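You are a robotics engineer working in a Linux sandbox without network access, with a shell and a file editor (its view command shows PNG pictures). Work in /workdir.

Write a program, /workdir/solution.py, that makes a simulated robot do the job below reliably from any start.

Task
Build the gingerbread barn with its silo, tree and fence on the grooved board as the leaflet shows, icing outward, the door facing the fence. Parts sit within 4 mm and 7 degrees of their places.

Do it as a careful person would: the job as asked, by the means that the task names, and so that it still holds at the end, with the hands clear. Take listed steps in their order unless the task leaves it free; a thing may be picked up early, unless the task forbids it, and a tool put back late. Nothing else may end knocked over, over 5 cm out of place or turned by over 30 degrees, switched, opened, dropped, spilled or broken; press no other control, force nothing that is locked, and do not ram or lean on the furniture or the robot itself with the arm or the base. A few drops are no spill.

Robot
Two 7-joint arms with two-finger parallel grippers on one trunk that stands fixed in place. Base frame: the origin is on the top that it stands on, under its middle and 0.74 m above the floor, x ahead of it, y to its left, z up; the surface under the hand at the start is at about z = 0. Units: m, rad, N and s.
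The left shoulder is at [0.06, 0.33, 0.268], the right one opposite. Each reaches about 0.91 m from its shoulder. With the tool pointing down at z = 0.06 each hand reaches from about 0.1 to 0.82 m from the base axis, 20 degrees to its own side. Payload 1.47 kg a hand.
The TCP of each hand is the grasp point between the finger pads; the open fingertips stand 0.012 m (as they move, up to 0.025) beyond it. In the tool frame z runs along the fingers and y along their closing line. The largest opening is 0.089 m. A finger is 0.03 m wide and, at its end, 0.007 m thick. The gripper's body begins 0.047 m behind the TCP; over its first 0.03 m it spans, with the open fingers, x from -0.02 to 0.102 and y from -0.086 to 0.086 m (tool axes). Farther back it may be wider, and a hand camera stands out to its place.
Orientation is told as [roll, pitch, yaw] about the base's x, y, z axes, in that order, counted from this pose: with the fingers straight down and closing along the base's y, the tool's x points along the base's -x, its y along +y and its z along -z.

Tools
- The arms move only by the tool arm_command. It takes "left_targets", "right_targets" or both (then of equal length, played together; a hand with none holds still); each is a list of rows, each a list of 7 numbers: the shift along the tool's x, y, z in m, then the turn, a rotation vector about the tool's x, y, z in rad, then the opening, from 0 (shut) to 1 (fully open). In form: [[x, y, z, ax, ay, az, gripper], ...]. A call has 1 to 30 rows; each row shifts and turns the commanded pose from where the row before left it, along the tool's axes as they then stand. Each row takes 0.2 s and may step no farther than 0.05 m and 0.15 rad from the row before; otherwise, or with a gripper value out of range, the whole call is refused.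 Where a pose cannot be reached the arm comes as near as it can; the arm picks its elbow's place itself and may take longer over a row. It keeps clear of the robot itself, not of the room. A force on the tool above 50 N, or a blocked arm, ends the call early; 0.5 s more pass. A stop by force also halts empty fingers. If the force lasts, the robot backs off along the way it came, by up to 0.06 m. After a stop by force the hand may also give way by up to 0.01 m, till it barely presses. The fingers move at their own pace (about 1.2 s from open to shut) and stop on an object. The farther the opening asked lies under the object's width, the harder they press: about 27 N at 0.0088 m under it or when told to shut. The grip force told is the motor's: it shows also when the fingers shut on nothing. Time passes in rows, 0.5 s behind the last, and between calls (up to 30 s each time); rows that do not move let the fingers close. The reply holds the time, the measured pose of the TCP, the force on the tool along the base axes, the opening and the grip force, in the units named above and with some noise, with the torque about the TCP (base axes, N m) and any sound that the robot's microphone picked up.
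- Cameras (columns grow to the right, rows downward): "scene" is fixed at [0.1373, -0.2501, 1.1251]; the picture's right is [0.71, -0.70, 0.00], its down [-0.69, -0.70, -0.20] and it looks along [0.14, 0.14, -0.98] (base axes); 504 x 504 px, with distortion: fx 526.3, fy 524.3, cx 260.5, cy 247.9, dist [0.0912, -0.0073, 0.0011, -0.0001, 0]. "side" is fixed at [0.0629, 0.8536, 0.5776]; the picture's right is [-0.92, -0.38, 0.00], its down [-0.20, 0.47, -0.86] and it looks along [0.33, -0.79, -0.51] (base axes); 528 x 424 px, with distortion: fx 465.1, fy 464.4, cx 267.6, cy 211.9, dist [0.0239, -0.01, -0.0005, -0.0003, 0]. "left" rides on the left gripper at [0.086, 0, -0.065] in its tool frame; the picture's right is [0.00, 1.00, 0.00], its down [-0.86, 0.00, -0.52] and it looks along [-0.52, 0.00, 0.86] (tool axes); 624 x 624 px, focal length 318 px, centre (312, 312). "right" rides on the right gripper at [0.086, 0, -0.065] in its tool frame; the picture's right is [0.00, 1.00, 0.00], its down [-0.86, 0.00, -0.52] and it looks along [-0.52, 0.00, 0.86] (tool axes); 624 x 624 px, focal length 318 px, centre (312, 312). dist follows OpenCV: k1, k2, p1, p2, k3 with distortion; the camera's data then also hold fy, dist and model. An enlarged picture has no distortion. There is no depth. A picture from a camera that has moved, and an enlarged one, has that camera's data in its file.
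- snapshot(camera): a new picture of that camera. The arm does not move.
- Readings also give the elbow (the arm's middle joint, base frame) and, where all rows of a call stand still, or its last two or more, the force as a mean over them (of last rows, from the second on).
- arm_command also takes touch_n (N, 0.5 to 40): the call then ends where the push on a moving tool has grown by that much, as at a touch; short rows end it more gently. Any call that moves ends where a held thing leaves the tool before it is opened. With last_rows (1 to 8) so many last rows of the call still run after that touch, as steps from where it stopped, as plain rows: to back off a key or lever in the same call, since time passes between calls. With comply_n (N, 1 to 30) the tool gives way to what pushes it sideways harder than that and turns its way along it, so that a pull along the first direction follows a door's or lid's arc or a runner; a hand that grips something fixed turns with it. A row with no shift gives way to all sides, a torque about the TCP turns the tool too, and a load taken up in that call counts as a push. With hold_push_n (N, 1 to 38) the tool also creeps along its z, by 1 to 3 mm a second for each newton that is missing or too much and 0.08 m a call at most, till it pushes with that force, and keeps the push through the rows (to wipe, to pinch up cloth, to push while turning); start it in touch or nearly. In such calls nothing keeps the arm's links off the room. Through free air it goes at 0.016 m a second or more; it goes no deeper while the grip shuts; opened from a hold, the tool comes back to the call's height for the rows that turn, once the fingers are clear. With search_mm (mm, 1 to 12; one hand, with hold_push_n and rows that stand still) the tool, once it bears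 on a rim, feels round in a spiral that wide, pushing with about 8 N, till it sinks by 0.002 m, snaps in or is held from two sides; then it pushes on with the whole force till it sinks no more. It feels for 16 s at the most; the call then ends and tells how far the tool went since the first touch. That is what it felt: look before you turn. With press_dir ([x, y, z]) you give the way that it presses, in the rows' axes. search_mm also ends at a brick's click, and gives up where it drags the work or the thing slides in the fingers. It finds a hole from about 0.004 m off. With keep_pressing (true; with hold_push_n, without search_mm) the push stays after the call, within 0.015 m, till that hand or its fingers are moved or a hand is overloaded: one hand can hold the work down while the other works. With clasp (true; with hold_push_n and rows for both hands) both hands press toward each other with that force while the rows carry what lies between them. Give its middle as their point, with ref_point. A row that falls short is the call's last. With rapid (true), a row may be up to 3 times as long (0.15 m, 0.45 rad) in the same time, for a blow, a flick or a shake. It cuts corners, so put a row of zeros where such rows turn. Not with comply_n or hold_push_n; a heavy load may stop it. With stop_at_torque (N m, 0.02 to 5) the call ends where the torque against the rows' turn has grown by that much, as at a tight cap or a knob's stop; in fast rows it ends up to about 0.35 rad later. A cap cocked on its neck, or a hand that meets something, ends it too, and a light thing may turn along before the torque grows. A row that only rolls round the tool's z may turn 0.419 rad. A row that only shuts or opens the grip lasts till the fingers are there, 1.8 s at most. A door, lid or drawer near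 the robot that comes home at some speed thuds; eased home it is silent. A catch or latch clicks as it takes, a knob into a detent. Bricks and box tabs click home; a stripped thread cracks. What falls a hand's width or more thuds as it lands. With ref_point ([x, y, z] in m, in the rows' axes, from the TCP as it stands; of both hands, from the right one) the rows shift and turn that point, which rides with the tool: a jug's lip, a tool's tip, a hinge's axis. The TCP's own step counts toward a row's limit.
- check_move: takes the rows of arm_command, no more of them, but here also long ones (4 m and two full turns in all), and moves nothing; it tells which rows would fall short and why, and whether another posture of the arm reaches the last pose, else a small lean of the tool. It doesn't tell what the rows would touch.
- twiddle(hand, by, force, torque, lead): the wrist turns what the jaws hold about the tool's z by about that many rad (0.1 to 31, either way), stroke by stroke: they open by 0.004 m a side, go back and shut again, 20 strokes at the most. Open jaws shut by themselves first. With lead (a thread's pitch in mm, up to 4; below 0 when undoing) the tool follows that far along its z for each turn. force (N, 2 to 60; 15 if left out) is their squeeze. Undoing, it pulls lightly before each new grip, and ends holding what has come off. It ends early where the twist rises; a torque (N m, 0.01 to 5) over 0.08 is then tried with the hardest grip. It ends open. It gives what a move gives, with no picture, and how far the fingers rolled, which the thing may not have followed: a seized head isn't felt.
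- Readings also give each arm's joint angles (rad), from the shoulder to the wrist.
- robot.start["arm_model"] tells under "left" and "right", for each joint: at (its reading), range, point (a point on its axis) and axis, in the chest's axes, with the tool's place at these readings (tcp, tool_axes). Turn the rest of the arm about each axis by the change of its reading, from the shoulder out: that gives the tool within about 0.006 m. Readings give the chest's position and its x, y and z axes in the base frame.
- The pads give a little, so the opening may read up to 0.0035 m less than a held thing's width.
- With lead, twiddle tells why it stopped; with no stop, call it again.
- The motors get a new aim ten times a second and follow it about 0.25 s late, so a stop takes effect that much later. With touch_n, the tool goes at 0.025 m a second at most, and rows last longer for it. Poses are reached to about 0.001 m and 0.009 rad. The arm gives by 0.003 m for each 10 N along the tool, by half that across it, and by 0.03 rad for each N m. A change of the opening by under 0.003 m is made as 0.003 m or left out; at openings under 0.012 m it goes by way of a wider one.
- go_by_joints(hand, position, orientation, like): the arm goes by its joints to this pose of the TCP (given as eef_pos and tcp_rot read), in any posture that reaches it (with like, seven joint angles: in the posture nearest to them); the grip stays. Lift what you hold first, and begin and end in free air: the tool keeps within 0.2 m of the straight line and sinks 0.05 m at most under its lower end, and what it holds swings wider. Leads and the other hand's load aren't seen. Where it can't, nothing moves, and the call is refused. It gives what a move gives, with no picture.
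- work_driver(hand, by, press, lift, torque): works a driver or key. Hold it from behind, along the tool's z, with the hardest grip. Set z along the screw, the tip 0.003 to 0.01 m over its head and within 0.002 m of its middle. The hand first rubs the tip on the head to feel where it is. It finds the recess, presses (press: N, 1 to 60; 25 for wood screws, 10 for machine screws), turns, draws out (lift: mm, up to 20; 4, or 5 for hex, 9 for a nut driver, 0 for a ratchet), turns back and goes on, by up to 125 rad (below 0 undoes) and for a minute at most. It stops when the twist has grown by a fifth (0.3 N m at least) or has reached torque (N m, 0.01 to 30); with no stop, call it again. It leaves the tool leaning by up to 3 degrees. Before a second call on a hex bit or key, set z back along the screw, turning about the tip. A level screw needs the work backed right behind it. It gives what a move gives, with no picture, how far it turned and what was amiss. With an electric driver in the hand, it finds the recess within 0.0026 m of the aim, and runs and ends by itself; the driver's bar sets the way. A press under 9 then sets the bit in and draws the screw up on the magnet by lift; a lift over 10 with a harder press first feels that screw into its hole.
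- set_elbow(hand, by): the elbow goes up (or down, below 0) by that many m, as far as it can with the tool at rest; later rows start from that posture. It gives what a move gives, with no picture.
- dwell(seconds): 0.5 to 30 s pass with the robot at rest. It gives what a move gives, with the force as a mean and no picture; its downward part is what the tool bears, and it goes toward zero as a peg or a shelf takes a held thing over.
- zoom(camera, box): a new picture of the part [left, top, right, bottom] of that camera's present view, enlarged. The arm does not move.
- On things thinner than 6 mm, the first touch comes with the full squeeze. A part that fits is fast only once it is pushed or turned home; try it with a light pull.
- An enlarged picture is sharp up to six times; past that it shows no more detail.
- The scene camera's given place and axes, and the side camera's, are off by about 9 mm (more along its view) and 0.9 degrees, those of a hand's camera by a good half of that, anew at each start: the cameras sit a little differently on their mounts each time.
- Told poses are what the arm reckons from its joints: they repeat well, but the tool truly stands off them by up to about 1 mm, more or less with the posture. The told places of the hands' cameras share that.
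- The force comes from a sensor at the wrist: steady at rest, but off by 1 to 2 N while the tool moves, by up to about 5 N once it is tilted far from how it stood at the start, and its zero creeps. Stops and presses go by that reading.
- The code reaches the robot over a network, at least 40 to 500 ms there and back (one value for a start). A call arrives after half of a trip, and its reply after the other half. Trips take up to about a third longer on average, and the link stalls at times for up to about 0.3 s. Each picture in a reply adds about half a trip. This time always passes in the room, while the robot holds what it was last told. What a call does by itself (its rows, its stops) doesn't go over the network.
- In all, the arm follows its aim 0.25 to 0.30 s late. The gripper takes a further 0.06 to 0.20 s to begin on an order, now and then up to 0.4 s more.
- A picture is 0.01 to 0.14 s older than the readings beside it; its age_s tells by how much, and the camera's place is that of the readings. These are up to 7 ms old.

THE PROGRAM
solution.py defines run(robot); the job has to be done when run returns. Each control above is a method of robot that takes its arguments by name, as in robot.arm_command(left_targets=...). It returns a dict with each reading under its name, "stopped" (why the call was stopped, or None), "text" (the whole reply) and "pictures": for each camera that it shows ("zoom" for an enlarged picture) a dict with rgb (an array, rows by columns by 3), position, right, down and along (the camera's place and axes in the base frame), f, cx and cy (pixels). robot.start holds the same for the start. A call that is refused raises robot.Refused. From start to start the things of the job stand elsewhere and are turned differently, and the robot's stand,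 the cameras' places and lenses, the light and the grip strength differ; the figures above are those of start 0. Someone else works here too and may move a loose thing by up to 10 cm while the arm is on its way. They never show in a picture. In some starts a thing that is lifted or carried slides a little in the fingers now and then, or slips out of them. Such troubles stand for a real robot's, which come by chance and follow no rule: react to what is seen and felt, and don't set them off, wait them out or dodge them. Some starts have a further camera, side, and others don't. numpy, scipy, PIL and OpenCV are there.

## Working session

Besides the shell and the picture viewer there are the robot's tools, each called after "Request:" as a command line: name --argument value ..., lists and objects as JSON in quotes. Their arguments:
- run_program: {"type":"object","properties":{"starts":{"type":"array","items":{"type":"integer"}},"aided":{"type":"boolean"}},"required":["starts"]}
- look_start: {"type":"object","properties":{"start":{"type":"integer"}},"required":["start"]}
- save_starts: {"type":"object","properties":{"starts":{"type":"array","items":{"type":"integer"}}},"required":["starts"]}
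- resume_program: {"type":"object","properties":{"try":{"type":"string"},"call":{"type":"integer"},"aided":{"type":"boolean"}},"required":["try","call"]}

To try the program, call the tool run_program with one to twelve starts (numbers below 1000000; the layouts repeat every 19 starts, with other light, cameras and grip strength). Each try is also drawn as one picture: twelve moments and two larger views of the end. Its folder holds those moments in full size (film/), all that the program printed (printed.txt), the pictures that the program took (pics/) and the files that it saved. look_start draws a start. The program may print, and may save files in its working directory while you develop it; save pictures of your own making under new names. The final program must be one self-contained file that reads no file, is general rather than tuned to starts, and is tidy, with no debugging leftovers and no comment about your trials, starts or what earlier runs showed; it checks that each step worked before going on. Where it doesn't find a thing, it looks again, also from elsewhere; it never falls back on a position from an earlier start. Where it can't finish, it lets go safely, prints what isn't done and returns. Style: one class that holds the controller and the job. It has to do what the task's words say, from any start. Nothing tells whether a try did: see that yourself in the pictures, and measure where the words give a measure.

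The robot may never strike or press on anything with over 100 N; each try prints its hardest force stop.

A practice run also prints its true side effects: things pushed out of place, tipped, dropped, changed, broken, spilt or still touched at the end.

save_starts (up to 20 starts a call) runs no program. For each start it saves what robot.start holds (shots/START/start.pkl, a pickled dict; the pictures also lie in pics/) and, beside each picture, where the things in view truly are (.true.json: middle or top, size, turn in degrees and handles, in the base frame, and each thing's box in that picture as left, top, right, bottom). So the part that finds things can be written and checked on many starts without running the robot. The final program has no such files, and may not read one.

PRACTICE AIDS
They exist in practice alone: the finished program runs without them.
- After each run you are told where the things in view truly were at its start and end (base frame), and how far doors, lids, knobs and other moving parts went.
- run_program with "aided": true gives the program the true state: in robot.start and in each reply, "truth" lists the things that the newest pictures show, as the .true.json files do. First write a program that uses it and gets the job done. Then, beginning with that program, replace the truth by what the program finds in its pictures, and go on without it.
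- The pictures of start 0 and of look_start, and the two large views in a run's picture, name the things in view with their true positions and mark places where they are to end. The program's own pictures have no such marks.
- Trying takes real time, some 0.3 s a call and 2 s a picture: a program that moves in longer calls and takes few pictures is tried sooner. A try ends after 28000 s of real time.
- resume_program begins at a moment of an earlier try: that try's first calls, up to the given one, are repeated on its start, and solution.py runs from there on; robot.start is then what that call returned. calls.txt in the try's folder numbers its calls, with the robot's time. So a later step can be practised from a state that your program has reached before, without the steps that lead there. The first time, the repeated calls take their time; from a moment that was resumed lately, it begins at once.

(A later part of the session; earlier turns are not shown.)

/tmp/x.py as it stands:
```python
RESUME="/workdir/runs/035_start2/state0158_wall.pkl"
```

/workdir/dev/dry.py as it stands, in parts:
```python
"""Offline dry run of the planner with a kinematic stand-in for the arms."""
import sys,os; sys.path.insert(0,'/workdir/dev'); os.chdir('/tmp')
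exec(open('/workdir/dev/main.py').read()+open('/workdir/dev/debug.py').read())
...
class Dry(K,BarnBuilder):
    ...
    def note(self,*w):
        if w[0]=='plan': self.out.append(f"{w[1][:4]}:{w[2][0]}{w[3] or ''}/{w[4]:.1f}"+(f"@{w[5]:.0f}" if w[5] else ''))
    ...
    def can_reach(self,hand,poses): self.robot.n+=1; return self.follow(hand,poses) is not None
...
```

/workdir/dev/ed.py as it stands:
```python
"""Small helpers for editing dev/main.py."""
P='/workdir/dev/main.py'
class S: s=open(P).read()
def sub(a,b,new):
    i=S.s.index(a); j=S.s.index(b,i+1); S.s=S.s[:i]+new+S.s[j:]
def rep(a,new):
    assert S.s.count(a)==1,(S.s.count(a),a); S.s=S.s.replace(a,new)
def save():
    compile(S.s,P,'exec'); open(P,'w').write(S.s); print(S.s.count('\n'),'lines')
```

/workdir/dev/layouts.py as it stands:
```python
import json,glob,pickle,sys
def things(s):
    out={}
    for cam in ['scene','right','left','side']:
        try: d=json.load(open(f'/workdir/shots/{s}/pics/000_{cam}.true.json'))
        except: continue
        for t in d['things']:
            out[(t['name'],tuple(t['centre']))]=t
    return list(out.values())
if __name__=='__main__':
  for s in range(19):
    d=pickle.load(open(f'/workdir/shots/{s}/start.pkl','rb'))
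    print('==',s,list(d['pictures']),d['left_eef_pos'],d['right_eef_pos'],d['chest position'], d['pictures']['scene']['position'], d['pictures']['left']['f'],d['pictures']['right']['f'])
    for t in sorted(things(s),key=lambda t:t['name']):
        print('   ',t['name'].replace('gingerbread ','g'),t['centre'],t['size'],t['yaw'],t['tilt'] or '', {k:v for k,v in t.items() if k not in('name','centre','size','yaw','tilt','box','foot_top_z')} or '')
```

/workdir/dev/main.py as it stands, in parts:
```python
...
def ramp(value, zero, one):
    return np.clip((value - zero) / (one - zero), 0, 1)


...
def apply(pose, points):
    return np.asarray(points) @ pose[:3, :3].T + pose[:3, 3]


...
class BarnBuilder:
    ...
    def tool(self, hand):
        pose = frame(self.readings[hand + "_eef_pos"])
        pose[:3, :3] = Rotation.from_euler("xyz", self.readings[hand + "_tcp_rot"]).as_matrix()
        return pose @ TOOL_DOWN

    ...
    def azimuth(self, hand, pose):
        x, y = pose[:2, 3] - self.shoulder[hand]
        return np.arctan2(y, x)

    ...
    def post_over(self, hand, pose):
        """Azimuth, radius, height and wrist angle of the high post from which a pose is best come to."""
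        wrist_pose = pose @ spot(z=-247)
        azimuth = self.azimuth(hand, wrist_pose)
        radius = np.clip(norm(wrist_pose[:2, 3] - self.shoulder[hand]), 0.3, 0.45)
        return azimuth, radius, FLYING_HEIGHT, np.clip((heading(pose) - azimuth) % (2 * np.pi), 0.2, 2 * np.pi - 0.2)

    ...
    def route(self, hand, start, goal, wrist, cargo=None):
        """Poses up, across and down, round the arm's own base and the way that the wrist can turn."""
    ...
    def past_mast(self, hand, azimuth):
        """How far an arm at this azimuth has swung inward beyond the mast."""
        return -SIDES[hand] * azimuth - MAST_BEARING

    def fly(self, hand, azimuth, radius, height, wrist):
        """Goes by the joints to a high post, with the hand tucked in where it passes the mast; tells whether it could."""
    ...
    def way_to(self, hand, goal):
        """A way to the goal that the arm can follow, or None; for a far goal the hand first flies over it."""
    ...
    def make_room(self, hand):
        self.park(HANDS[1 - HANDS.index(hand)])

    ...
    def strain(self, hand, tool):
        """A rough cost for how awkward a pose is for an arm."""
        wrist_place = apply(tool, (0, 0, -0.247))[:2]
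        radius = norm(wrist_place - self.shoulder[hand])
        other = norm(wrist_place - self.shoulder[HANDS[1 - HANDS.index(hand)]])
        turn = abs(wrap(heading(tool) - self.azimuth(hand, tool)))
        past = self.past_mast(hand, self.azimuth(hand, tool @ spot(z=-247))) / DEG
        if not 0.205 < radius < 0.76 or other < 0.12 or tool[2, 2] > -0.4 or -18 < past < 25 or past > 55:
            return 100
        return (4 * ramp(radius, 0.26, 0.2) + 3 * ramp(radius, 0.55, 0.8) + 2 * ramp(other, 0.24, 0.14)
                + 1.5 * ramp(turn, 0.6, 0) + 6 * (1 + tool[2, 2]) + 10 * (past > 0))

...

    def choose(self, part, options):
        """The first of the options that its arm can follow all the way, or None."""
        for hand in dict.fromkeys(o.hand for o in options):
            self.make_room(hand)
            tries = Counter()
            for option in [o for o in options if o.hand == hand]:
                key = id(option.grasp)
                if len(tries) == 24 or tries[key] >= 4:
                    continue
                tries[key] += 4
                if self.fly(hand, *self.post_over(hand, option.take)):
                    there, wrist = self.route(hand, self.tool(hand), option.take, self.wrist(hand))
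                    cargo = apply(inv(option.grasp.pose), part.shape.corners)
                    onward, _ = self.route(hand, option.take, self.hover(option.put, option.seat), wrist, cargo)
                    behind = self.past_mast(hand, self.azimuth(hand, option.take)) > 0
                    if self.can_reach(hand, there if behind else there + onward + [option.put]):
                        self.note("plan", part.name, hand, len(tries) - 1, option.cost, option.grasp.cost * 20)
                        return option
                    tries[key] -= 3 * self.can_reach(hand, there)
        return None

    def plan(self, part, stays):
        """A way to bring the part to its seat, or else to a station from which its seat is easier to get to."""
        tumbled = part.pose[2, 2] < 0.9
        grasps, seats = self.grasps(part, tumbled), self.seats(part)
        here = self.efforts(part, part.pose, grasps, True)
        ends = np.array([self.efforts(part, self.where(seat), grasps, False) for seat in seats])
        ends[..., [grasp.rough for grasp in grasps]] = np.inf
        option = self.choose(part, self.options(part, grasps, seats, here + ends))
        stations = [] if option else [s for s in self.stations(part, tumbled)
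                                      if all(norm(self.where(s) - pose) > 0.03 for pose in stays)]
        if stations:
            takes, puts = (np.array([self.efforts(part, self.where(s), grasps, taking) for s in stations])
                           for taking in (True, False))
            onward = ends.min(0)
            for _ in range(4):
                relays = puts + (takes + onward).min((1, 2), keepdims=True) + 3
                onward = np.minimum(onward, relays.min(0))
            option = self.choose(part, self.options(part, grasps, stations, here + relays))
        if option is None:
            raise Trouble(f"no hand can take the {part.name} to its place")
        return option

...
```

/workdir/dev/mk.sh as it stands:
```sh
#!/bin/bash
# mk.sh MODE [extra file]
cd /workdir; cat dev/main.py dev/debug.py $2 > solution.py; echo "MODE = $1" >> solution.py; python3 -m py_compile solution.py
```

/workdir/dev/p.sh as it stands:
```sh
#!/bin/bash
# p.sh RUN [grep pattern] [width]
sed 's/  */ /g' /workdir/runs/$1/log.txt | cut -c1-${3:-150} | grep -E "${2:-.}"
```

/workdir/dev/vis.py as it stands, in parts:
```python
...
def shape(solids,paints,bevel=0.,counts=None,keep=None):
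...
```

```bash
cd /workdir && cat > /tmp/e1.py <<'EOF'
import sys; sys.path.insert(0,'/workdir/dev')
from ed import *
rep('''if not 0.205 < radius < 0.76 or''','''if not 0.205 < radius < 0.73 or''')
rep('''3 * ramp(radius, 0.55, 0.8)''','''4 * ramp(radius, 0.55, 0.75)''')
sub('''    def choose(self''','''    def plan(self''','''    def choose(self, part, options):
        """The first of the options that its arm can follow all the way, or None."""
        failures = Counter()
        for option in options:
            hand, key = option.hand, (option.hand, id(option.grasp))
            if len(failures) == 40 or failures[key] >= 4:
                continue
            self.make_room(hand)
            failures[key] += 1
            hover = self.hover(option.put, option.seat)
            round_mast = self.past_mast(hand, self.azimuth(hand, option.take)) > 0
            if round_mast and not self.way_to(hand, hover) or not self.fly(hand, *self.post_over(hand, option.take)):
                continue
            there, wrist = self.route(hand, self.tool(hand), option.take, self.wrist(hand))
            cargo = apply(inv(option.grasp.pose), part.shape.corners)
            onward = [] if round_mast else self.route(hand, option.take, hover, wrist, cargo)[0] + [option.put]
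            if self.can_reach(hand, there + onward):
                self.note("plan", part.name, hand, sum(failures.values()) - 1, option.cost, option.grasp.cost * 20)
                return option
            failures[key] += 3 * (not self.can_reach(hand, there))
        return None

''')
save()
EOF
python3 /tmp/e1.py; (python3 dev/dry.py 0 1 2 3 4 5 6 7 8 > /tmp/a.txt &  python3 dev/dry.py 9 10 11 12 13 14 15 16 17 18 > /tmp/b.txt; wait); cat /tmp/a.txt /tmp/b.txt
```

```text
1508 lines
0 cal6 cal6 wind:r/0.4 door:l/0.1 wall:l/0.3 wall:l/1.3@20 roof:r/3.3@28 roof:r/3.7@28 stic:l/2.9 silo:r/0.0 dome:r/2.3 fenc:l/4.0@12 tree:l/2.4 (64 checks, 6s)
1 cal6 cal6 wind:r/0.5 door:l/0.3 wall:l/0.6 wall:r/2.0@20 roof:l/2.7@15 roof:r/4.9@28 stic:l/4.3 silo:r/2.0@15 dome:r/5.3@28 fenc:l/3.9@12 tree:r/3.3 (62 checks, 5s)
2 cal6 cal6 wind:l/10.8@50 door:l/3.5@20 wall:l/3.4 wall:r/6.5@40 roof:r/2.1 roof:r/4.6@28 stic:l/8.0 silo:r2/9.6@45 dome:r/4.4@15 fenc:r/3.8@12 tree:r/4.4@20 (69 checks, 6s)
3 cal6 cal6 wind:r/0.2 door:l/1.8 wall:r/4.3 wall:l/1.4@20 roof:l/2.5@15 roof:l/3.3@28 stic:l/3.0 silo:r/0.0 dome:r/2.3 fenc:l/7.6@25 tree:r/2.3 (63 checks, 6s)
4 cal6 cal6 wind:r/0.3 door:l/0.3 wall:l/0.6 wall:r/1.7@20 roof:l/2.1 roof:l/4.1@15 stic:l/3.0 silo:l/1.8@15 dome:l/4.7@15 fenc:l/3.1 tree:l/2.0 (61 checks, 6s)
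5 cal6 cal6 wind:l/0.4 door:l/0.1 wall:l/0.3 wall:l/1.2@20 roof:l/2.4@15 roof:l/3.1@15 stic:l/3.0 silo:r/1.2@15 dome:r/2.2 fenc:l/3.4 tree:r/2.0 (63 checks, 7s)
6 cal6 cal6 wind:r/0.1 door:l/0.4 wall:l32/5.5@40 wall:r/1.4@20 roof:l/2.1 roof:r/5.1@28 stic:l/2.9 silo:r/1.5@15 dome:r/3.8@15 fenc:l/5.6@25 tree:r/2.6 (79 checks, 6s)
7 cal6 cal6 wind:r/0.1 door:l/1.9@20 wall:r/3.0 wall:r/1.3@20 roof:l/2.2 roof:r/3.5@28 stic:l/3.1 silo:l/1.9 dome:r/2.2 fenc:r/9.5@12 tree:r/2.3 (65 checks, 6s)
8 cal6 cal6 wind:l/0.3 door:l/0.4 wall:l/2.2 wall:r/1.6@20 roof:l/2.2 roof:r/6.1@28 stic:l/3.0 silo:l/1.7@15 dome:l/2.2 fenc:l/5.6@25 tree:l/2.1 (62 checks, 6s)
[-2.88 -0.53 -0.    1.38 -0.    1.67 -2.69] [ 1.57 -0.04  0.    1.95  0.    1.83  2.78] [-0.17 -0.21 -0.    1.6   0.    1.75 -0.02]
9 cal6 cal6 wind:r/0.6 door:l/2.9@20 wall:r/4.7 wall:l/1.4@20 roof:l/2.1 roof:r2/3.3@28 stic:l/3.2 silo:r/0.8 dome:r/3.1 fenc:l/10.4@25 tree:l/2.1 (67 checks, 6s)
10 cal6 cal6 wind:l/0.4 door:r/0.3 wall:r/1.1 wall:l/1.3@20 roof:l/2.2 roof:r/2.1 stic:l/3.0 silo:r/0.0 dome:r/2.2 fenc:r/3.8 tree:l/1.9 (62 checks, 6s)
11 cal6 cal6 wind:l/0.5 door:l/4.1@20 wall:l/5.0@40 wall:l/1.2@20 roof:l/2.2 roof:l/5.9@28 stic:l/4.4 silo:l/0.0 dome:l/2.2 fenc:l/13.7@25 fenc:r/4.1 tree:l/2.0 (68 checks, 6s)
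12 cal6 cal6 wind:l/0.3 door:l/0.1 wall:l/0.3 wall:l/1.1@20 roof:r/2.3 roof:l/3.7@15 stic:l/3.1 silo:r/0.3 dome:l/2.2 fenc:l/4.1 tree:r/2.0 (66 checks, 6s)
13 cal6 cal6 wind:l/0.1 door:l/0.7 wall:l/5.4@40 wall:l/1.3@20 roof:l/2.4@15 roof:l/2.6@15 stic:l/3.0 silo:r/0.0 dome:l/2.2 fenc:l/6.5@25 tree:r/3.6 (69 checks, 6s)
14 cal6 cal6 wind:r/0.2 door:l/0.3 wall:l/4.1 !!move ik[-0.35 -0.94  0.    3.03  0.    1.05  1.46]left[[ 0.    0.   -1.  ]
 [ 0.25  0.4   0.05]] install1355>pick40>move27 (29 checks, 1s)
15 cal6 cal6 wind:l/0.4 door:l/0.6 wall:l/0.3 wall:l/1.2@20 roof:l/2.1 roof:r1/2.1 stic:l/2.9 silo:r/0.0 dome:l/2.2 fenc:l/6.5 tree:r/1.9 (64 checks, 6s)
16 cal6 cal6 wind:r/0.1 door:l/0.2 wall:l/0.2 wall:r/1.4@20 roof:l/2.3@15 roof:r/2.4@15 stic:l/3.0 silo:r/1.2@15 dome:r/2.3 fenc:l/3.2 tree:l/2.1 (65 checks, 6s)
17 cal6 cal6 wind:r/0.8 door:l/0.3 wall:r/2.7 wall:l/1.4@20 roof:l/2.2 roof:r3/3.7@28 stic:l/3.5 silo:r/0.0 dome:r/2.3 fenc:l/5.7@25 tree:r/2.1 (69 checks, 6s)
18 cal6 cal6 wind:l/0.5 door:l/0.1 wall:l/0.3 wall:r/1.2@20 roof:r8/6.5@28 roof:l/4.7@15 stic:l/2.9 silo:l/0.0 dome:l/2.6 fenc:l/5.2 tree:r/1.9 (66 checks, 6s)
[-1.47 -0.53 -0.    1.38 -0.    1.67 -2.55] [ 1.58 -0.04  0.    1.95  0.    1.83  2.94] [-0.14 -0.18 -0.    1.57  0.    1.75 -0.01]
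```

```bash
cd /workdir && sed -i 's/if not 0.205 < radius < 0.73 or/if not 0.212 < radius < 0.73 or/' dev/main.py && python3 dev/dry.py 14 11 13 9 3 | cut -c1-250; echo 'RESUME="/workdir/runs/037_start2/state0271_silo.pkl"' > /tmp/x.py; dev/mk.sh Resumed /tmp/x.py; sed -n 711,716p runs/037_start2/calls.txt | cut -c1-200
```

```text
14 cal6 cal6 wind:r/0.2 door:l/0.3 wall:l/6.5@40 wall:r/1.1@20 roof:l/2.4@15 roof:r/5.3@28 stic:l/3.0 silo:r/0.9 dome:r/3.2 fenc:l/6.0@25 tree:r/5.8 (62 checks, 5s)
11 cal6 cal6 wind:l/0.5 door:l/4.1@20 wall:l/5.0@40 wall:l/1.2@20 roof:l/2.2 roof:l/5.9@28 stic:l/4.4 silo:l/0.0 dome:l/2.2 fenc:l/13.7@25 fenc:r/4.1 tree:l/2.0 (68 checks, 6s)
13 cal6 cal6 wind:l/0.1 door:l/0.7 wall:l/5.4@40 wall:l/1.3@20 roof:l/2.4@15 roof:l/2.6@15 stic:l/3.0 silo:r/0.0 dome:l/2.2 fenc:l/6.5@25 tree:r/3.6 (69 checks, 5s)
9 cal6 cal6 wind:r/0.6 door:l/2.9@20 wall:r/4.7 wall:l/1.4@20 roof:l/2.1 roof:r2/3.3@28 stic:l/3.2 silo:r/0.8 dome:r/3.1 fenc:l/10.4@25 tree:l/2.1 (66 checks, 5s)
3 cal6 cal6 wind:r/0.2 door:l/1.8 wall:r/4.3 wall:l/1.4@20 roof:l/2.5@15 roof:l/3.3@28 stic:l/3.0 silo:r/0.0 dome:r/2.3 fenc:l/7.6@25 tree:r/2.3 (63 checks, 5s)
[-1.47 -0.53 -0.    1.38 -0.    1.67 -2.36] [ 1.47 -0.04  0.    1.95  0.    1.83  2.53] [-0.15 -0.2   0.    1.59 -0.    1.75 -0.09]
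711 1149.6 s arm_command
712 1151.8 s arm_command
713 1151.8 s zoom
714 1153.7 s check_move
715 1157.7 s arm_command
716 1159.8 s go_by_joints
```

Request:
resume_program --try "037_start2" --call 713

```text
start 2: the program ran to its end; ended at 1733 s after 374 calls; force stops 0; side effects: none; picture: runs/038_start2/film.png
truly, at the start (base frame, m): grooved cake board middle [0.228, -0.262, 0.01], turned 92.0 degrees; door gable middle [0.35, -0.072, 0.055], turned -87.0 degrees; window gable middle [0.275, -0.496, 0.055], turned -79.0 degrees; gingerbread wall middle [0.298, -0.075, 0.034], turned -87.0 degrees; gingerbread roof middle [0.428, 0.073, 0.012], turned -89.0 degrees; gingerbread wall middle [0.224, -0.506, 0.034], turned -79.0 degrees; gingerbread roof middle [-0.007, -0.501, 0.012], turned -162.0 degrees; peppermint stick middle [0.241, 0.062, 0.02], turned -177.0 degrees; gingerbread silo middle [-0.036, -0.274, 0.043], turned -50.0 degrees; candy dome middle [0.231, -0.684, 0.015], turned 15.0 degrees; gingerbread tree middle [0.172, -0.516, 0.044], turned -79.0 degrees; gingerbread fence middle [0.246, -0.077, 0.025], turned -87.0 degrees; gingerbread leaflet middle [0.508, -0.23, 0.133], turned -91.0 degrees; biscuit rest middle [0.298, -0.075, 0.009], turned -87.0 degrees; candy rest middle [0.241, 0.062, 0.01], turned -87.0 degrees; biscuit rest middle [0.224, -0.506, 0.009], turned -79.0 degrees
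truly, at the end (base frame, m): grooved cake board middle [0.228, -0.262, 0.01], turned 92.0 degrees; door gable middle [0.253, -0.299, 0.057], turned 93.0 degrees; window gable middle [0.151, -0.303, 0.057], turned -88.0 degrees; gingerbread wall middle [0.204, -0.26, 0.036], turned -178.0 degrees; gingerbread roof middle [0.206, -0.265, 0.092], turned -88.0 degrees; gingerbread wall middle [0.208, -0.343, 0.036], turned 2.0 degrees; gingerbread roof middle [0.208, -0.336, 0.092], turned -88.0 degrees; peppermint stick middle [0.208, -0.301, 0.113], turned 92.0 degrees; gingerbread silo middle [0.179, -0.19, 0.051], turned -177.0 degrees; candy dome middle [0.179, -0.19, 0.102], turned -146.0 degrees; gingerbread tree middle [0.265, -0.185, 0.046], turned 92.0 degrees; gingerbread fence middle [0.302, -0.297, 0.027], turned -88.0 degrees
Setback: the right hand did not arrive (stopped in row 7 (right hand): the held thing left the tool; the commanded pose is now the measured one).
The barn is built.
seated 11 hops 8 slides [('dome', '4')]
```

```bash
cd /workdir && dev/p.sh 038_start2 "." 170 | grep -v -E "hunted|found|swivel" | head -150
```

```text
 [8 check_move] left hand would fall short: row 9, 10, 11, 20, 21 (row 9: joint 1 at its end (1 is at the shoulder); short by 0.006 m and 0.0 rad; another posture of the 
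 [9 check_move] left hand would fall short: row 9, 10 (row 9: joint 1 at its end (1 is at the shoulder); short by 0.006 m and 0.0 rad; no clear posture reaches the last p
 [21 check_move] right hand would fall short: row 10 (row 10: the arm would meet the robot's body; short by 0.026 m and 0.0 rad; no clear posture reaches the last pose fr
 [22 check_move] right hand would fall short: row 10 (row 10: the arm would meet the robot's body; short by 0.026 m and 0.0 rad; no clear posture reaches the last pose fr
 [32 check_move] right hand would fall short: row 10 (row 10: the arm would meet the robot's body; short by 0.026 m and 0.0 rad; no clear posture reaches the last pose fr
 [33 check_move] right hand would fall short: row 10 (row 10: the arm would meet the robot's body; short by 0.026 m and 0.0 rad; no clear posture reaches the last pose fr
 [39 check_move] left hand would fall short: row 9, 10, 11 (row 9: joint 1 at its end (1 is at the shoulder); short by 0.004 m and 0.0 rad; another posture of the arm rea
 [40 check_move] left hand would fall short: row 9, 10 (row 9: joint 1 at its end (1 is at the shoulder); short by 0.004 m and 0.0 rad; no clear posture reaches the last 
 [51 check_move] right hand would fall short: row 10 (row 10: the arm would meet the robot's body; short by 0.011 m and 0.0 rad; no clear posture reaches the last pose fr
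 [52 check_move] right hand would fall short: row 10 (row 10: the arm would meet the robot's body; short by 0.011 m and 0.0 rad; no clear posture reaches the last pose fr
 [60 check_move] right hand would fall short: row 10 (row 10: the arm would meet the robot's body; short by 0.005 m and 0.0 rad; no clear posture reaches the last pose fr
 [61 check_move] right hand would fall short: row 10 (row 10: the arm would meet the robot's body; short by 0.005 m and 0.0 rad; no clear posture reaches the last pose fr
[69 t=1272.2] plan silo right 24 16.54 45
[72 t=1277.5] refine silo 0.948 [-0.6 -0.91 0.6 ] [ 1.11 1.31 -79.15]
[76 t=1284.9] gripped silo 36.3 7.6
[85 t=1304.1] refine board 0.6596 [-0.29 1.45 0.49] [ -0.22 1.61 -12.25]
[86 t=1304.1] slide silo 0 46.53 [ 46526.66 191000. ] -0.04737
[86 t=1304.1] in hand silo 0.7035 [-0.92 -0.23 1.17] [ -2.41 -15.51 2.37]
[86 t=1304.1] near seat 0.6617 [-0.16 -0.09 0. ]
[88 t=1307.0] slide silo 0 51.93 [ 51930.5 192000. ] -0.04737
[88 t=1307.0] in hand silo 0.711 [-1.02 -0.23 1.16] [ -2.35 -16.53 2.57]
[88 t=1307.0] near seat 0.4608 [-0.45 -0.34 -0. ]
[89 t=1311.2] lowered silo 0 True 9.689 [0. 0. 0.] [ 0.06 -0.53 9.69]
[91 t=1312.4] slide silo 0 47.41 [ 47413. 192000.] -0.04737
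[91 t=1312.4] in hand silo 0.711 [-1.35 -0.28 1.61] [ -2.03 -22.65 2.29]
[91 t=1312.4] near seat 0.5377 [ 0.05 -0.09 -0. ]
[92 t=1316.4] lowered silo 1 True 10.1 [-0.37 0.59 0. ] [-0.83 -0.38 10.1 ]
[94 t=1317.6] slide silo 0 33.86 [ 33863.34 194000. ] -0.04737
[94 t=1317.6] in hand silo 0.7184 [-1.73 -0.31 2.06] [ -0.65 -30.57 0.78]
[94 t=1317.6] near seat 0.5224 [-0.21 -0.07 -0. ]
[96 t=1319.5] slide silo 0 25.04 [ 25044.62 192000. ] -0.04737
[96 t=1319.5] in hand silo 0.7069 [-1.64 -0.29 1.99] [ -1.06 -29.36 1.24]
[96 t=1319.5] near seat 0.5385 [0.83 0.71 0. ]
[97 t=1323.3] lowered silo 2 True 11.1 [ 0.37 -0.59 -0. ] [ 0.08 0.3 11.1 ]
[99 t=1324.5] slide silo 1 22.15 [ 16604.84 192000. ] -0.04737
[99 t=1324.5] in hand silo 0.7746 [-1.81 -0.37 2.23] [ -0. -33.01 0.1 ]
[99 t=1324.5] near seat 0.5327 [-0.42 -0.32 0. ]
[101 t=1326.5] slide silo 1 11.99 [ 9485.56 191000. ] -0.04737
[101 t=1326.5] in hand silo 0.6821 [-1.62 -0.37 2.1 ] [ -0.31 -30.18 0.36]
[101 t=1326.5] near seat 0.5 [0.05 0.3 0. ]
[102 t=1330.6] lowered silo 3 True 10.26 [ 0.33 0.62 -0. ] [ 0.21 0.52 10.26]
[104 t=1331.8] slide silo 1 2.369 [-25798.53 191000. ] -0.04737
[104 t=1331.8] in hand silo 0.5862 [-1.18 -0.42 1.93] [ 0.95 -26.11 -0.89]
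[104 t=1331.8] near seat 0.53 [-0.08 -0.19 0. ]
[105 t=1338.0] lowered silo 4 True 0.1777 [-0.7 -0.03 0. ] [-0.4 -0.13 0.18]
[109 t=1342.1] refine board 0.5714 [ 0.46 0.2 -0.17] [0.28 2.02 1.61]
[109 t=1342.1] inspect silo 0.8634 [-0.08 -2.41 -0.68] [14.75 -1.05 2.76]
[114 t=1352.5] plan dome right 0 4.645 15
[117 t=1357.7] refine dome 0.8966 [ 0.7 -0.46 0.42] [-0.08 0.01 1.98]
[121 t=1364.1] gripped dome 39.7 16.2
[125 t=1368.8] gripped dome 39.7 15.4
 [128 arm_command] heard: thud | stopped in row 7 (right hand): the held thing left the tool; the commanded pose is now the measured one
[128] GRIP CHANGED (15.3, 39.699999999999996) (0.3, 35.7)
[128 t=1372.0] TROUBLE the right hand did not arrive (stopped in row 7 (right hand): the held thing left the tool; the commanded pose is now the measured one)
[168 t=1437.4] still there board 0.4137
[168 t=1437.4] still there rack 0.5987
[168 t=1437.4] still there rack 0.8731
[168 t=1437.4] still there rest 0.8333
 [178 check_move] left hand would fall short: row 3, 4, 5, 6, 7, 8, 9, 10 (row 3: the arm would meet the other arm; short by 0.011 m and 0.209 rad; no clear posture reach
 [182 check_move] left hand would fall short: row 5, 6, 7, 8, 9, 10 (row 5: the arm would meet the other arm; short by 0.02 m and 0.244 rad; no clear posture reaches the 
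 [184 check_move] left hand would fall short: row 4, 5, 6, 7, 8, 9 (row 4: the arm would meet the other arm; short by 0.015 m and 0.0 rad; no clear posture reaches the la
 [185 check_move] left hand would fall short: row 5, 6, 7, 8, 9, 10 (row 5: the arm is stretched; short by 0.014 m and 0.035 rad; no clear posture reaches the last pose f
 [187 check_move] left hand would fall short: row 5, 6, 7, 8, 9, 10 (row 5: the arm is stretched; short by 0.011 m and 0.0 rad; no clear posture reaches the last pose fro
 [188 check_move] left hand would fall short: row 3, 4, 5, 6, 7, 8, 9 (row 3: the arm would meet the other arm; short by 0.004 m and 0.017 rad; no clear posture reaches t
 [190 check_move] left hand would fall short: row 4, 5, 8, 9 (row 4: the arm would meet the other arm; short by 0.004 m and 0.0 rad; no clear posture reaches the last pos
 [191 check_move] left hand would fall short: row 2, 3, 4, 5, 6, 7, 8, 9 (row 2: the arm would meet the other arm; short by 0.008 m and 0.017 rad; no clear posture reache
 [193 check_move] left hand would fall short: row 4, 5, 6, 7, 8, 9 (row 4: the arm would meet the other arm; short by 0.015 m and 0.0 rad; no clear posture reaches the la
 [194 check_move] left hand would fall short: row 3, 4, 5, 6, 7, 8, 9, 10 (row 3: the arm would meet the other arm; short by 0.006 m and 0.035 rad; no clear posture reach
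 [196 check_move] left hand would fall short: row 2, 3, 4, 5, 6, 7, 8, 9 (row 2: the arm would meet the other arm; short by 0.017 m and 0.0 rad; no clear posture reaches 
 [197 check_move] left hand would fall short: row 2, 3, 4, 5, 6, 9 (row 2: the arm would meet the other arm; short by 0.022 m and 0.07 rad; no clear posture reaches the l
 [199 check_move] left hand would fall short: row 3, 4, 5, 6, 7, 8, 9 (row 3: the arm would meet the other arm; short by 0.025 m and 0.0 rad; no clear posture reaches the
 [200 check_move] left hand would fall short: row 3, 4, 5, 6, 7, 8, 9 (row 3: the arm would meet the other arm; short by 0.011 m and 0.035 rad; no clear posture reaches t
 [202 check_move] left hand would fall short: row 3, 4, 5, 6, 7, 8, 9 (row 3: the arm would meet the other arm; short by 0.021 m and 0.122 rad; no clear posture reaches t
 [204 check_move] left hand would fall short: row 5, 6, 7, 8, 9 (row 5: the arm would meet the other arm; short by 0.019 m and 0.0 rad; no clear posture reaches the last 
[207 t=1479.9] refine board 0.5807 [-1.36 0.07 -0.29] [-3.22 -2.39 4.22]
[207 t=1479.9] inspect silo 0.5046 [-1.79 -0.44 -1.9 ] [-12.08 -1.47 0.57]
[207 t=1479.9] inspect stick 0.6319 [-0.09 -1.73 0.18] [10.49 -0.04 -2.03]
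[207 t=1479.9] inspect roof 0.6007 [-0.14 -1.6 0.46] [ 3.34 -0.05 3.22]
[207 t=1479.9] inspect roof 0.5848 [ 0.34 -1.45 0.88] [-3.49 4.72 1.11]
[207 t=1479.9] still there tree 0.7
[207 t=1479.9] still there fence 0.7029
[223 t=1515.9] tracked dome 3 [np.float64(0.7), np.float64(0.7), np.float64(0.73), np.float64(0.74), np.float64(0.68), np.float64(0.73), np.float64(0.68), np.float64(0.74
[223 t=1515.9] icing dome 0 []
[223 t=1515.9] lies dome [ 245.75 -679.37 18.51] [439.32 -2.77 898.32]
[227 t=1526.0] plan dome right 0 2.598 0
[230 t=1530.7] refine dome 0.8036 [-0.19 0.02 0.1 ] [ 0.01 -0.01 20.25]
[234 t=1537.2] gripped dome 39.9 16.3
[238 t=1542.3] gripped dome 39.9 16.3
[242 t=1547.3] gripped dome 39.9 15.9
[246] GRIP CHANGED (16.2, 39.9) (10.7, 38.4)
[247 t=1557.7] refine board 0.4188 [ 0.07 -1.74 -0.25] [-0.5 0.33 -2.46]
[248 t=1557.7] slide dome 4 13.08 [-50837.45 87000. ] 0
[248 t=1557.7] SLID dome 4
[248 t=1557.7] in hand dome 0.5769 [-1.2 -1.16 1.15] [ 27.9 -12.6 -13.66]
[248 t=1557.7] near seat 0 [0. 0. 0.]
[250 t=1560.8] slide dome 4 1.319 [ 1318.72 89000. ] 0
[250 t=1560.8] in hand dome 0.5195 [-1.79 -1.08 1.04] [ 27.4 -40.47 -14.58]
[250 t=1560.8] near seat 0 [0. 0. 0.]
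[252 t=1562.7] slide dome 4 2.021 [ 2021.26 89000. ] 0
[252 t=1562.7] in hand dome 0.44 [-0.81 -1.01 0.79] [ 16.57 -15.5 -9.29]
[252 t=1562.7] near seat 0 [0. 0. 0.]
[253 t=1567.3] lowered dome 0 True 3.786 [0. 0. 0.] [ 0.36 -0.73 3.79]
[257 t=1571.3] refine board 0.7963 [ 0.5 -0.26 -0.07] [-0.13 -0.04 -1.33]
[257 t=1571.3] inspect dome 0.913 [-0.39 -1.75 0.16] [ 8.62 -1.1 0.77]
[261 t=1577.3] plan fence right 0 3.871 0
[264 t=1582.0] refine fence 0.9857 [-0.38 -0.34 -0.42] [ 0.01 0.25 -3.62]
[268 t=1588.0] gripped fence 65.1 7.4
[272 t=1593.6] refine board 0.8218 [-0.91 0.73 0.2 ] [-0.15 -0.81 0.82]
[273 t=1593.6] slide fence 0 42.14 [42144.45 49000. ] -0.03824
[273 t=1593.6] in hand fence 0.9107 [-0.14 -0.56 -0.08] [-1.31 -1.31 5.03]
[273 t=1593.6] near seat 0.9191 [-0.02 -0.03 0. ]
[275 t=1596.5] slide fence 0 33.83 [33828.85 59000. ] -0.03824
[275 t=1596.5] in hand fence 0.7536 [-0.14 -0.56 -0.08] [-1.02 -1.24 4.79]
[275 t=1596.5] near seat 0.7236 [-0.2 0.25 0. ]
[277 t=1598.4] slide fence 0 32.17 [32172.12 59000. ] -0.03824
[277 t=1598.4] in hand fence 0.7612 [-0.14 -0.56 -0.08] [-1.25 -1.3 4.82]
[277 t=1598.4] near seat 0.6463 [0.28 0.03 0. ]
[278 t=1604.0] lowered fence 0 True 1.739 [0. 0. 0.] [ 0.42 -0.88 1.74]
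[282 t=1608.4] refine board 0.4468 [-0.41 -0.06 -0.2 ] [ 0.13 -0.06 1.87]
[282 t=1608.4] inspect fence 0.9853 [ 0.07 -0.22 0.08] [-2.35 0.47 -7.64]
[287 t=1616.6] plan tree right 0 4.346 20
[294 t=1625.5] refine tree 0.9409 [-0.09 -0.36 0.33] [-1.06 4.58 22.11]
[298 t=1632.7] gripped tree 6.1 24.3
[302 t=1637.6] gripped tree 5.7 26.9
[306 t=1642.0] gripped tree 6.1 4.8
[311 t=1651.4] refine board 0.6418 [ 0.34 -0.02 -0.09] [-2.19 0.79 -0.2 ]
[312 t=1651.4] slide tree -1 66.22 [59254.18 88000. ] 0
[312 t=1651.4] in hand tree 0.8148 [0. 0.01 0. ] [ 0.02 0. -0.08]
[312 t=1651.4] near seat 0.5829 [-0.24 -0.06 0. ]
[312 t=1651.4] ends [-1.18 -0.95 -1.09 0.39 0.65 0.62 0.09 0.2 -0.49]
[314 t=1654.7] slide tree -1 66.93 [62063.13 92000. ] 0
[314 t=1654.7] in hand tree 0.7759 [ 0. 0.02 -0. ] [ 0.12 -0. -0.33]
[314 t=1654.7] near seat 0.6421 [ 0.22 -0.3 -0. ]
[314 t=1654.7] ends [-1.17 -0.9 -1. 0.42 0.59 0.17 0.28 -0.5 ]
[316 t=1656.6] slide tree -1 66.28 [59643.23 92000. ] 0
[316 t=1656.6] in hand tree 0.807 [0. 0.02 0. ] [ 0.17 0. -0.33]
[316 t=1656.6] near seat 0.6226 [-0.12 0.19 0. ]
[316 t=1656.6] ends [-1.43 -0.94 -1.02 0.42 0.6 0.16 0.25 -0.5 ]
[317 t=1663.2] lowered tree 0 True -0.3376 [0. 0. 0.] [-0.03 0.14 -0.34]
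[321 t=1667.2] refine board 0.6537 [-0.08 0.41 0.24] [-0.21 0.18 -0.11]
[321 t=1667.2] inspect tree 0.9176 [ 0.27 0.1 -0.09] [ 0.89 -0.34 -5.03]
 [335 check_move] left hand would fall short: row 4, 5, 6, 7, 8, 9, 10 (row 4: the arm would meet the other arm; short by 0.011 m and 0.192 rad; no clear posture reaches 
 [339 check_move] left hand would fall short: row 4, 5, 6, 7, 8, 9 (row 4: the arm would meet the other arm; short by 0.025 m and 0.017 rad; no clear posture reaches the 
 [340 check_move] left hand would fall short: row 4, 5, 6, 7, 8, 9 (row 4: the arm would meet the other arm; short by 0.021 m and 0.105 rad; no clear posture reaches the 
 [342 check_move] left hand would fall short: row 6, 7, 8, 9 (row 6: the arm would meet the other arm; short by 0.035 m and 0.017 rad; no clear posture reaches the last p
 [343 check_move] left hand would fall short: row 5, 6, 7, 8, 9 (row 5: the arm would meet the other arm; short by 0.023 m and 0.07 rad; no clear posture reaches the last
 [345 check_move] left hand would fall short: row 4, 5, 6, 7, 8, 9 (row 4: the arm would meet the other arm; short by 0.011 m and 0.0 rad; no clear posture reaches the la
 [346 check_move] left hand would fall short: row 5, 6, 7, 8, 9, 10 (row 5: the arm is stretched; short by 0.007 m and 0.035 rad; no clear posture reaches the last pose f
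 [348 check_move] left hand would fall short: row 5, 6, 7, 8, 9 (row 5: the arm is stretched; short by 0.005 m and 0.0 rad; no clear posture reaches the last pose from he
 [349 check_move] left hand would fall short: row 9 (row 9: the arm would meet the other arm; short by 0.027 m and 0.052 rad; no clear posture reaches the last pose from 
```

View /workdir/runs/038_start2/film.png

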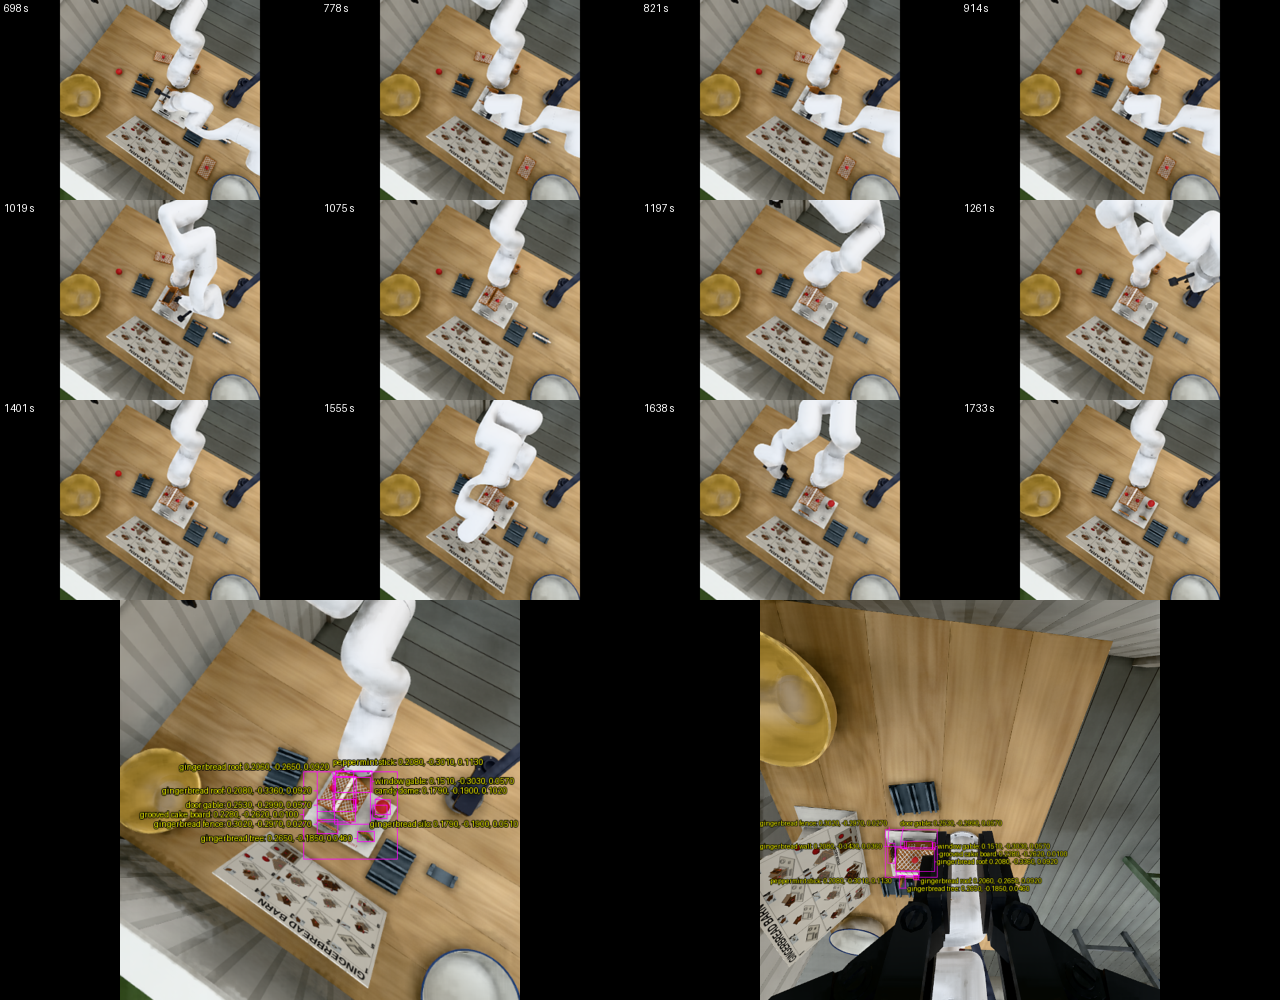

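```bash
cd /workdir; dev/mk.sh Debug
```

```text
(no output)
```

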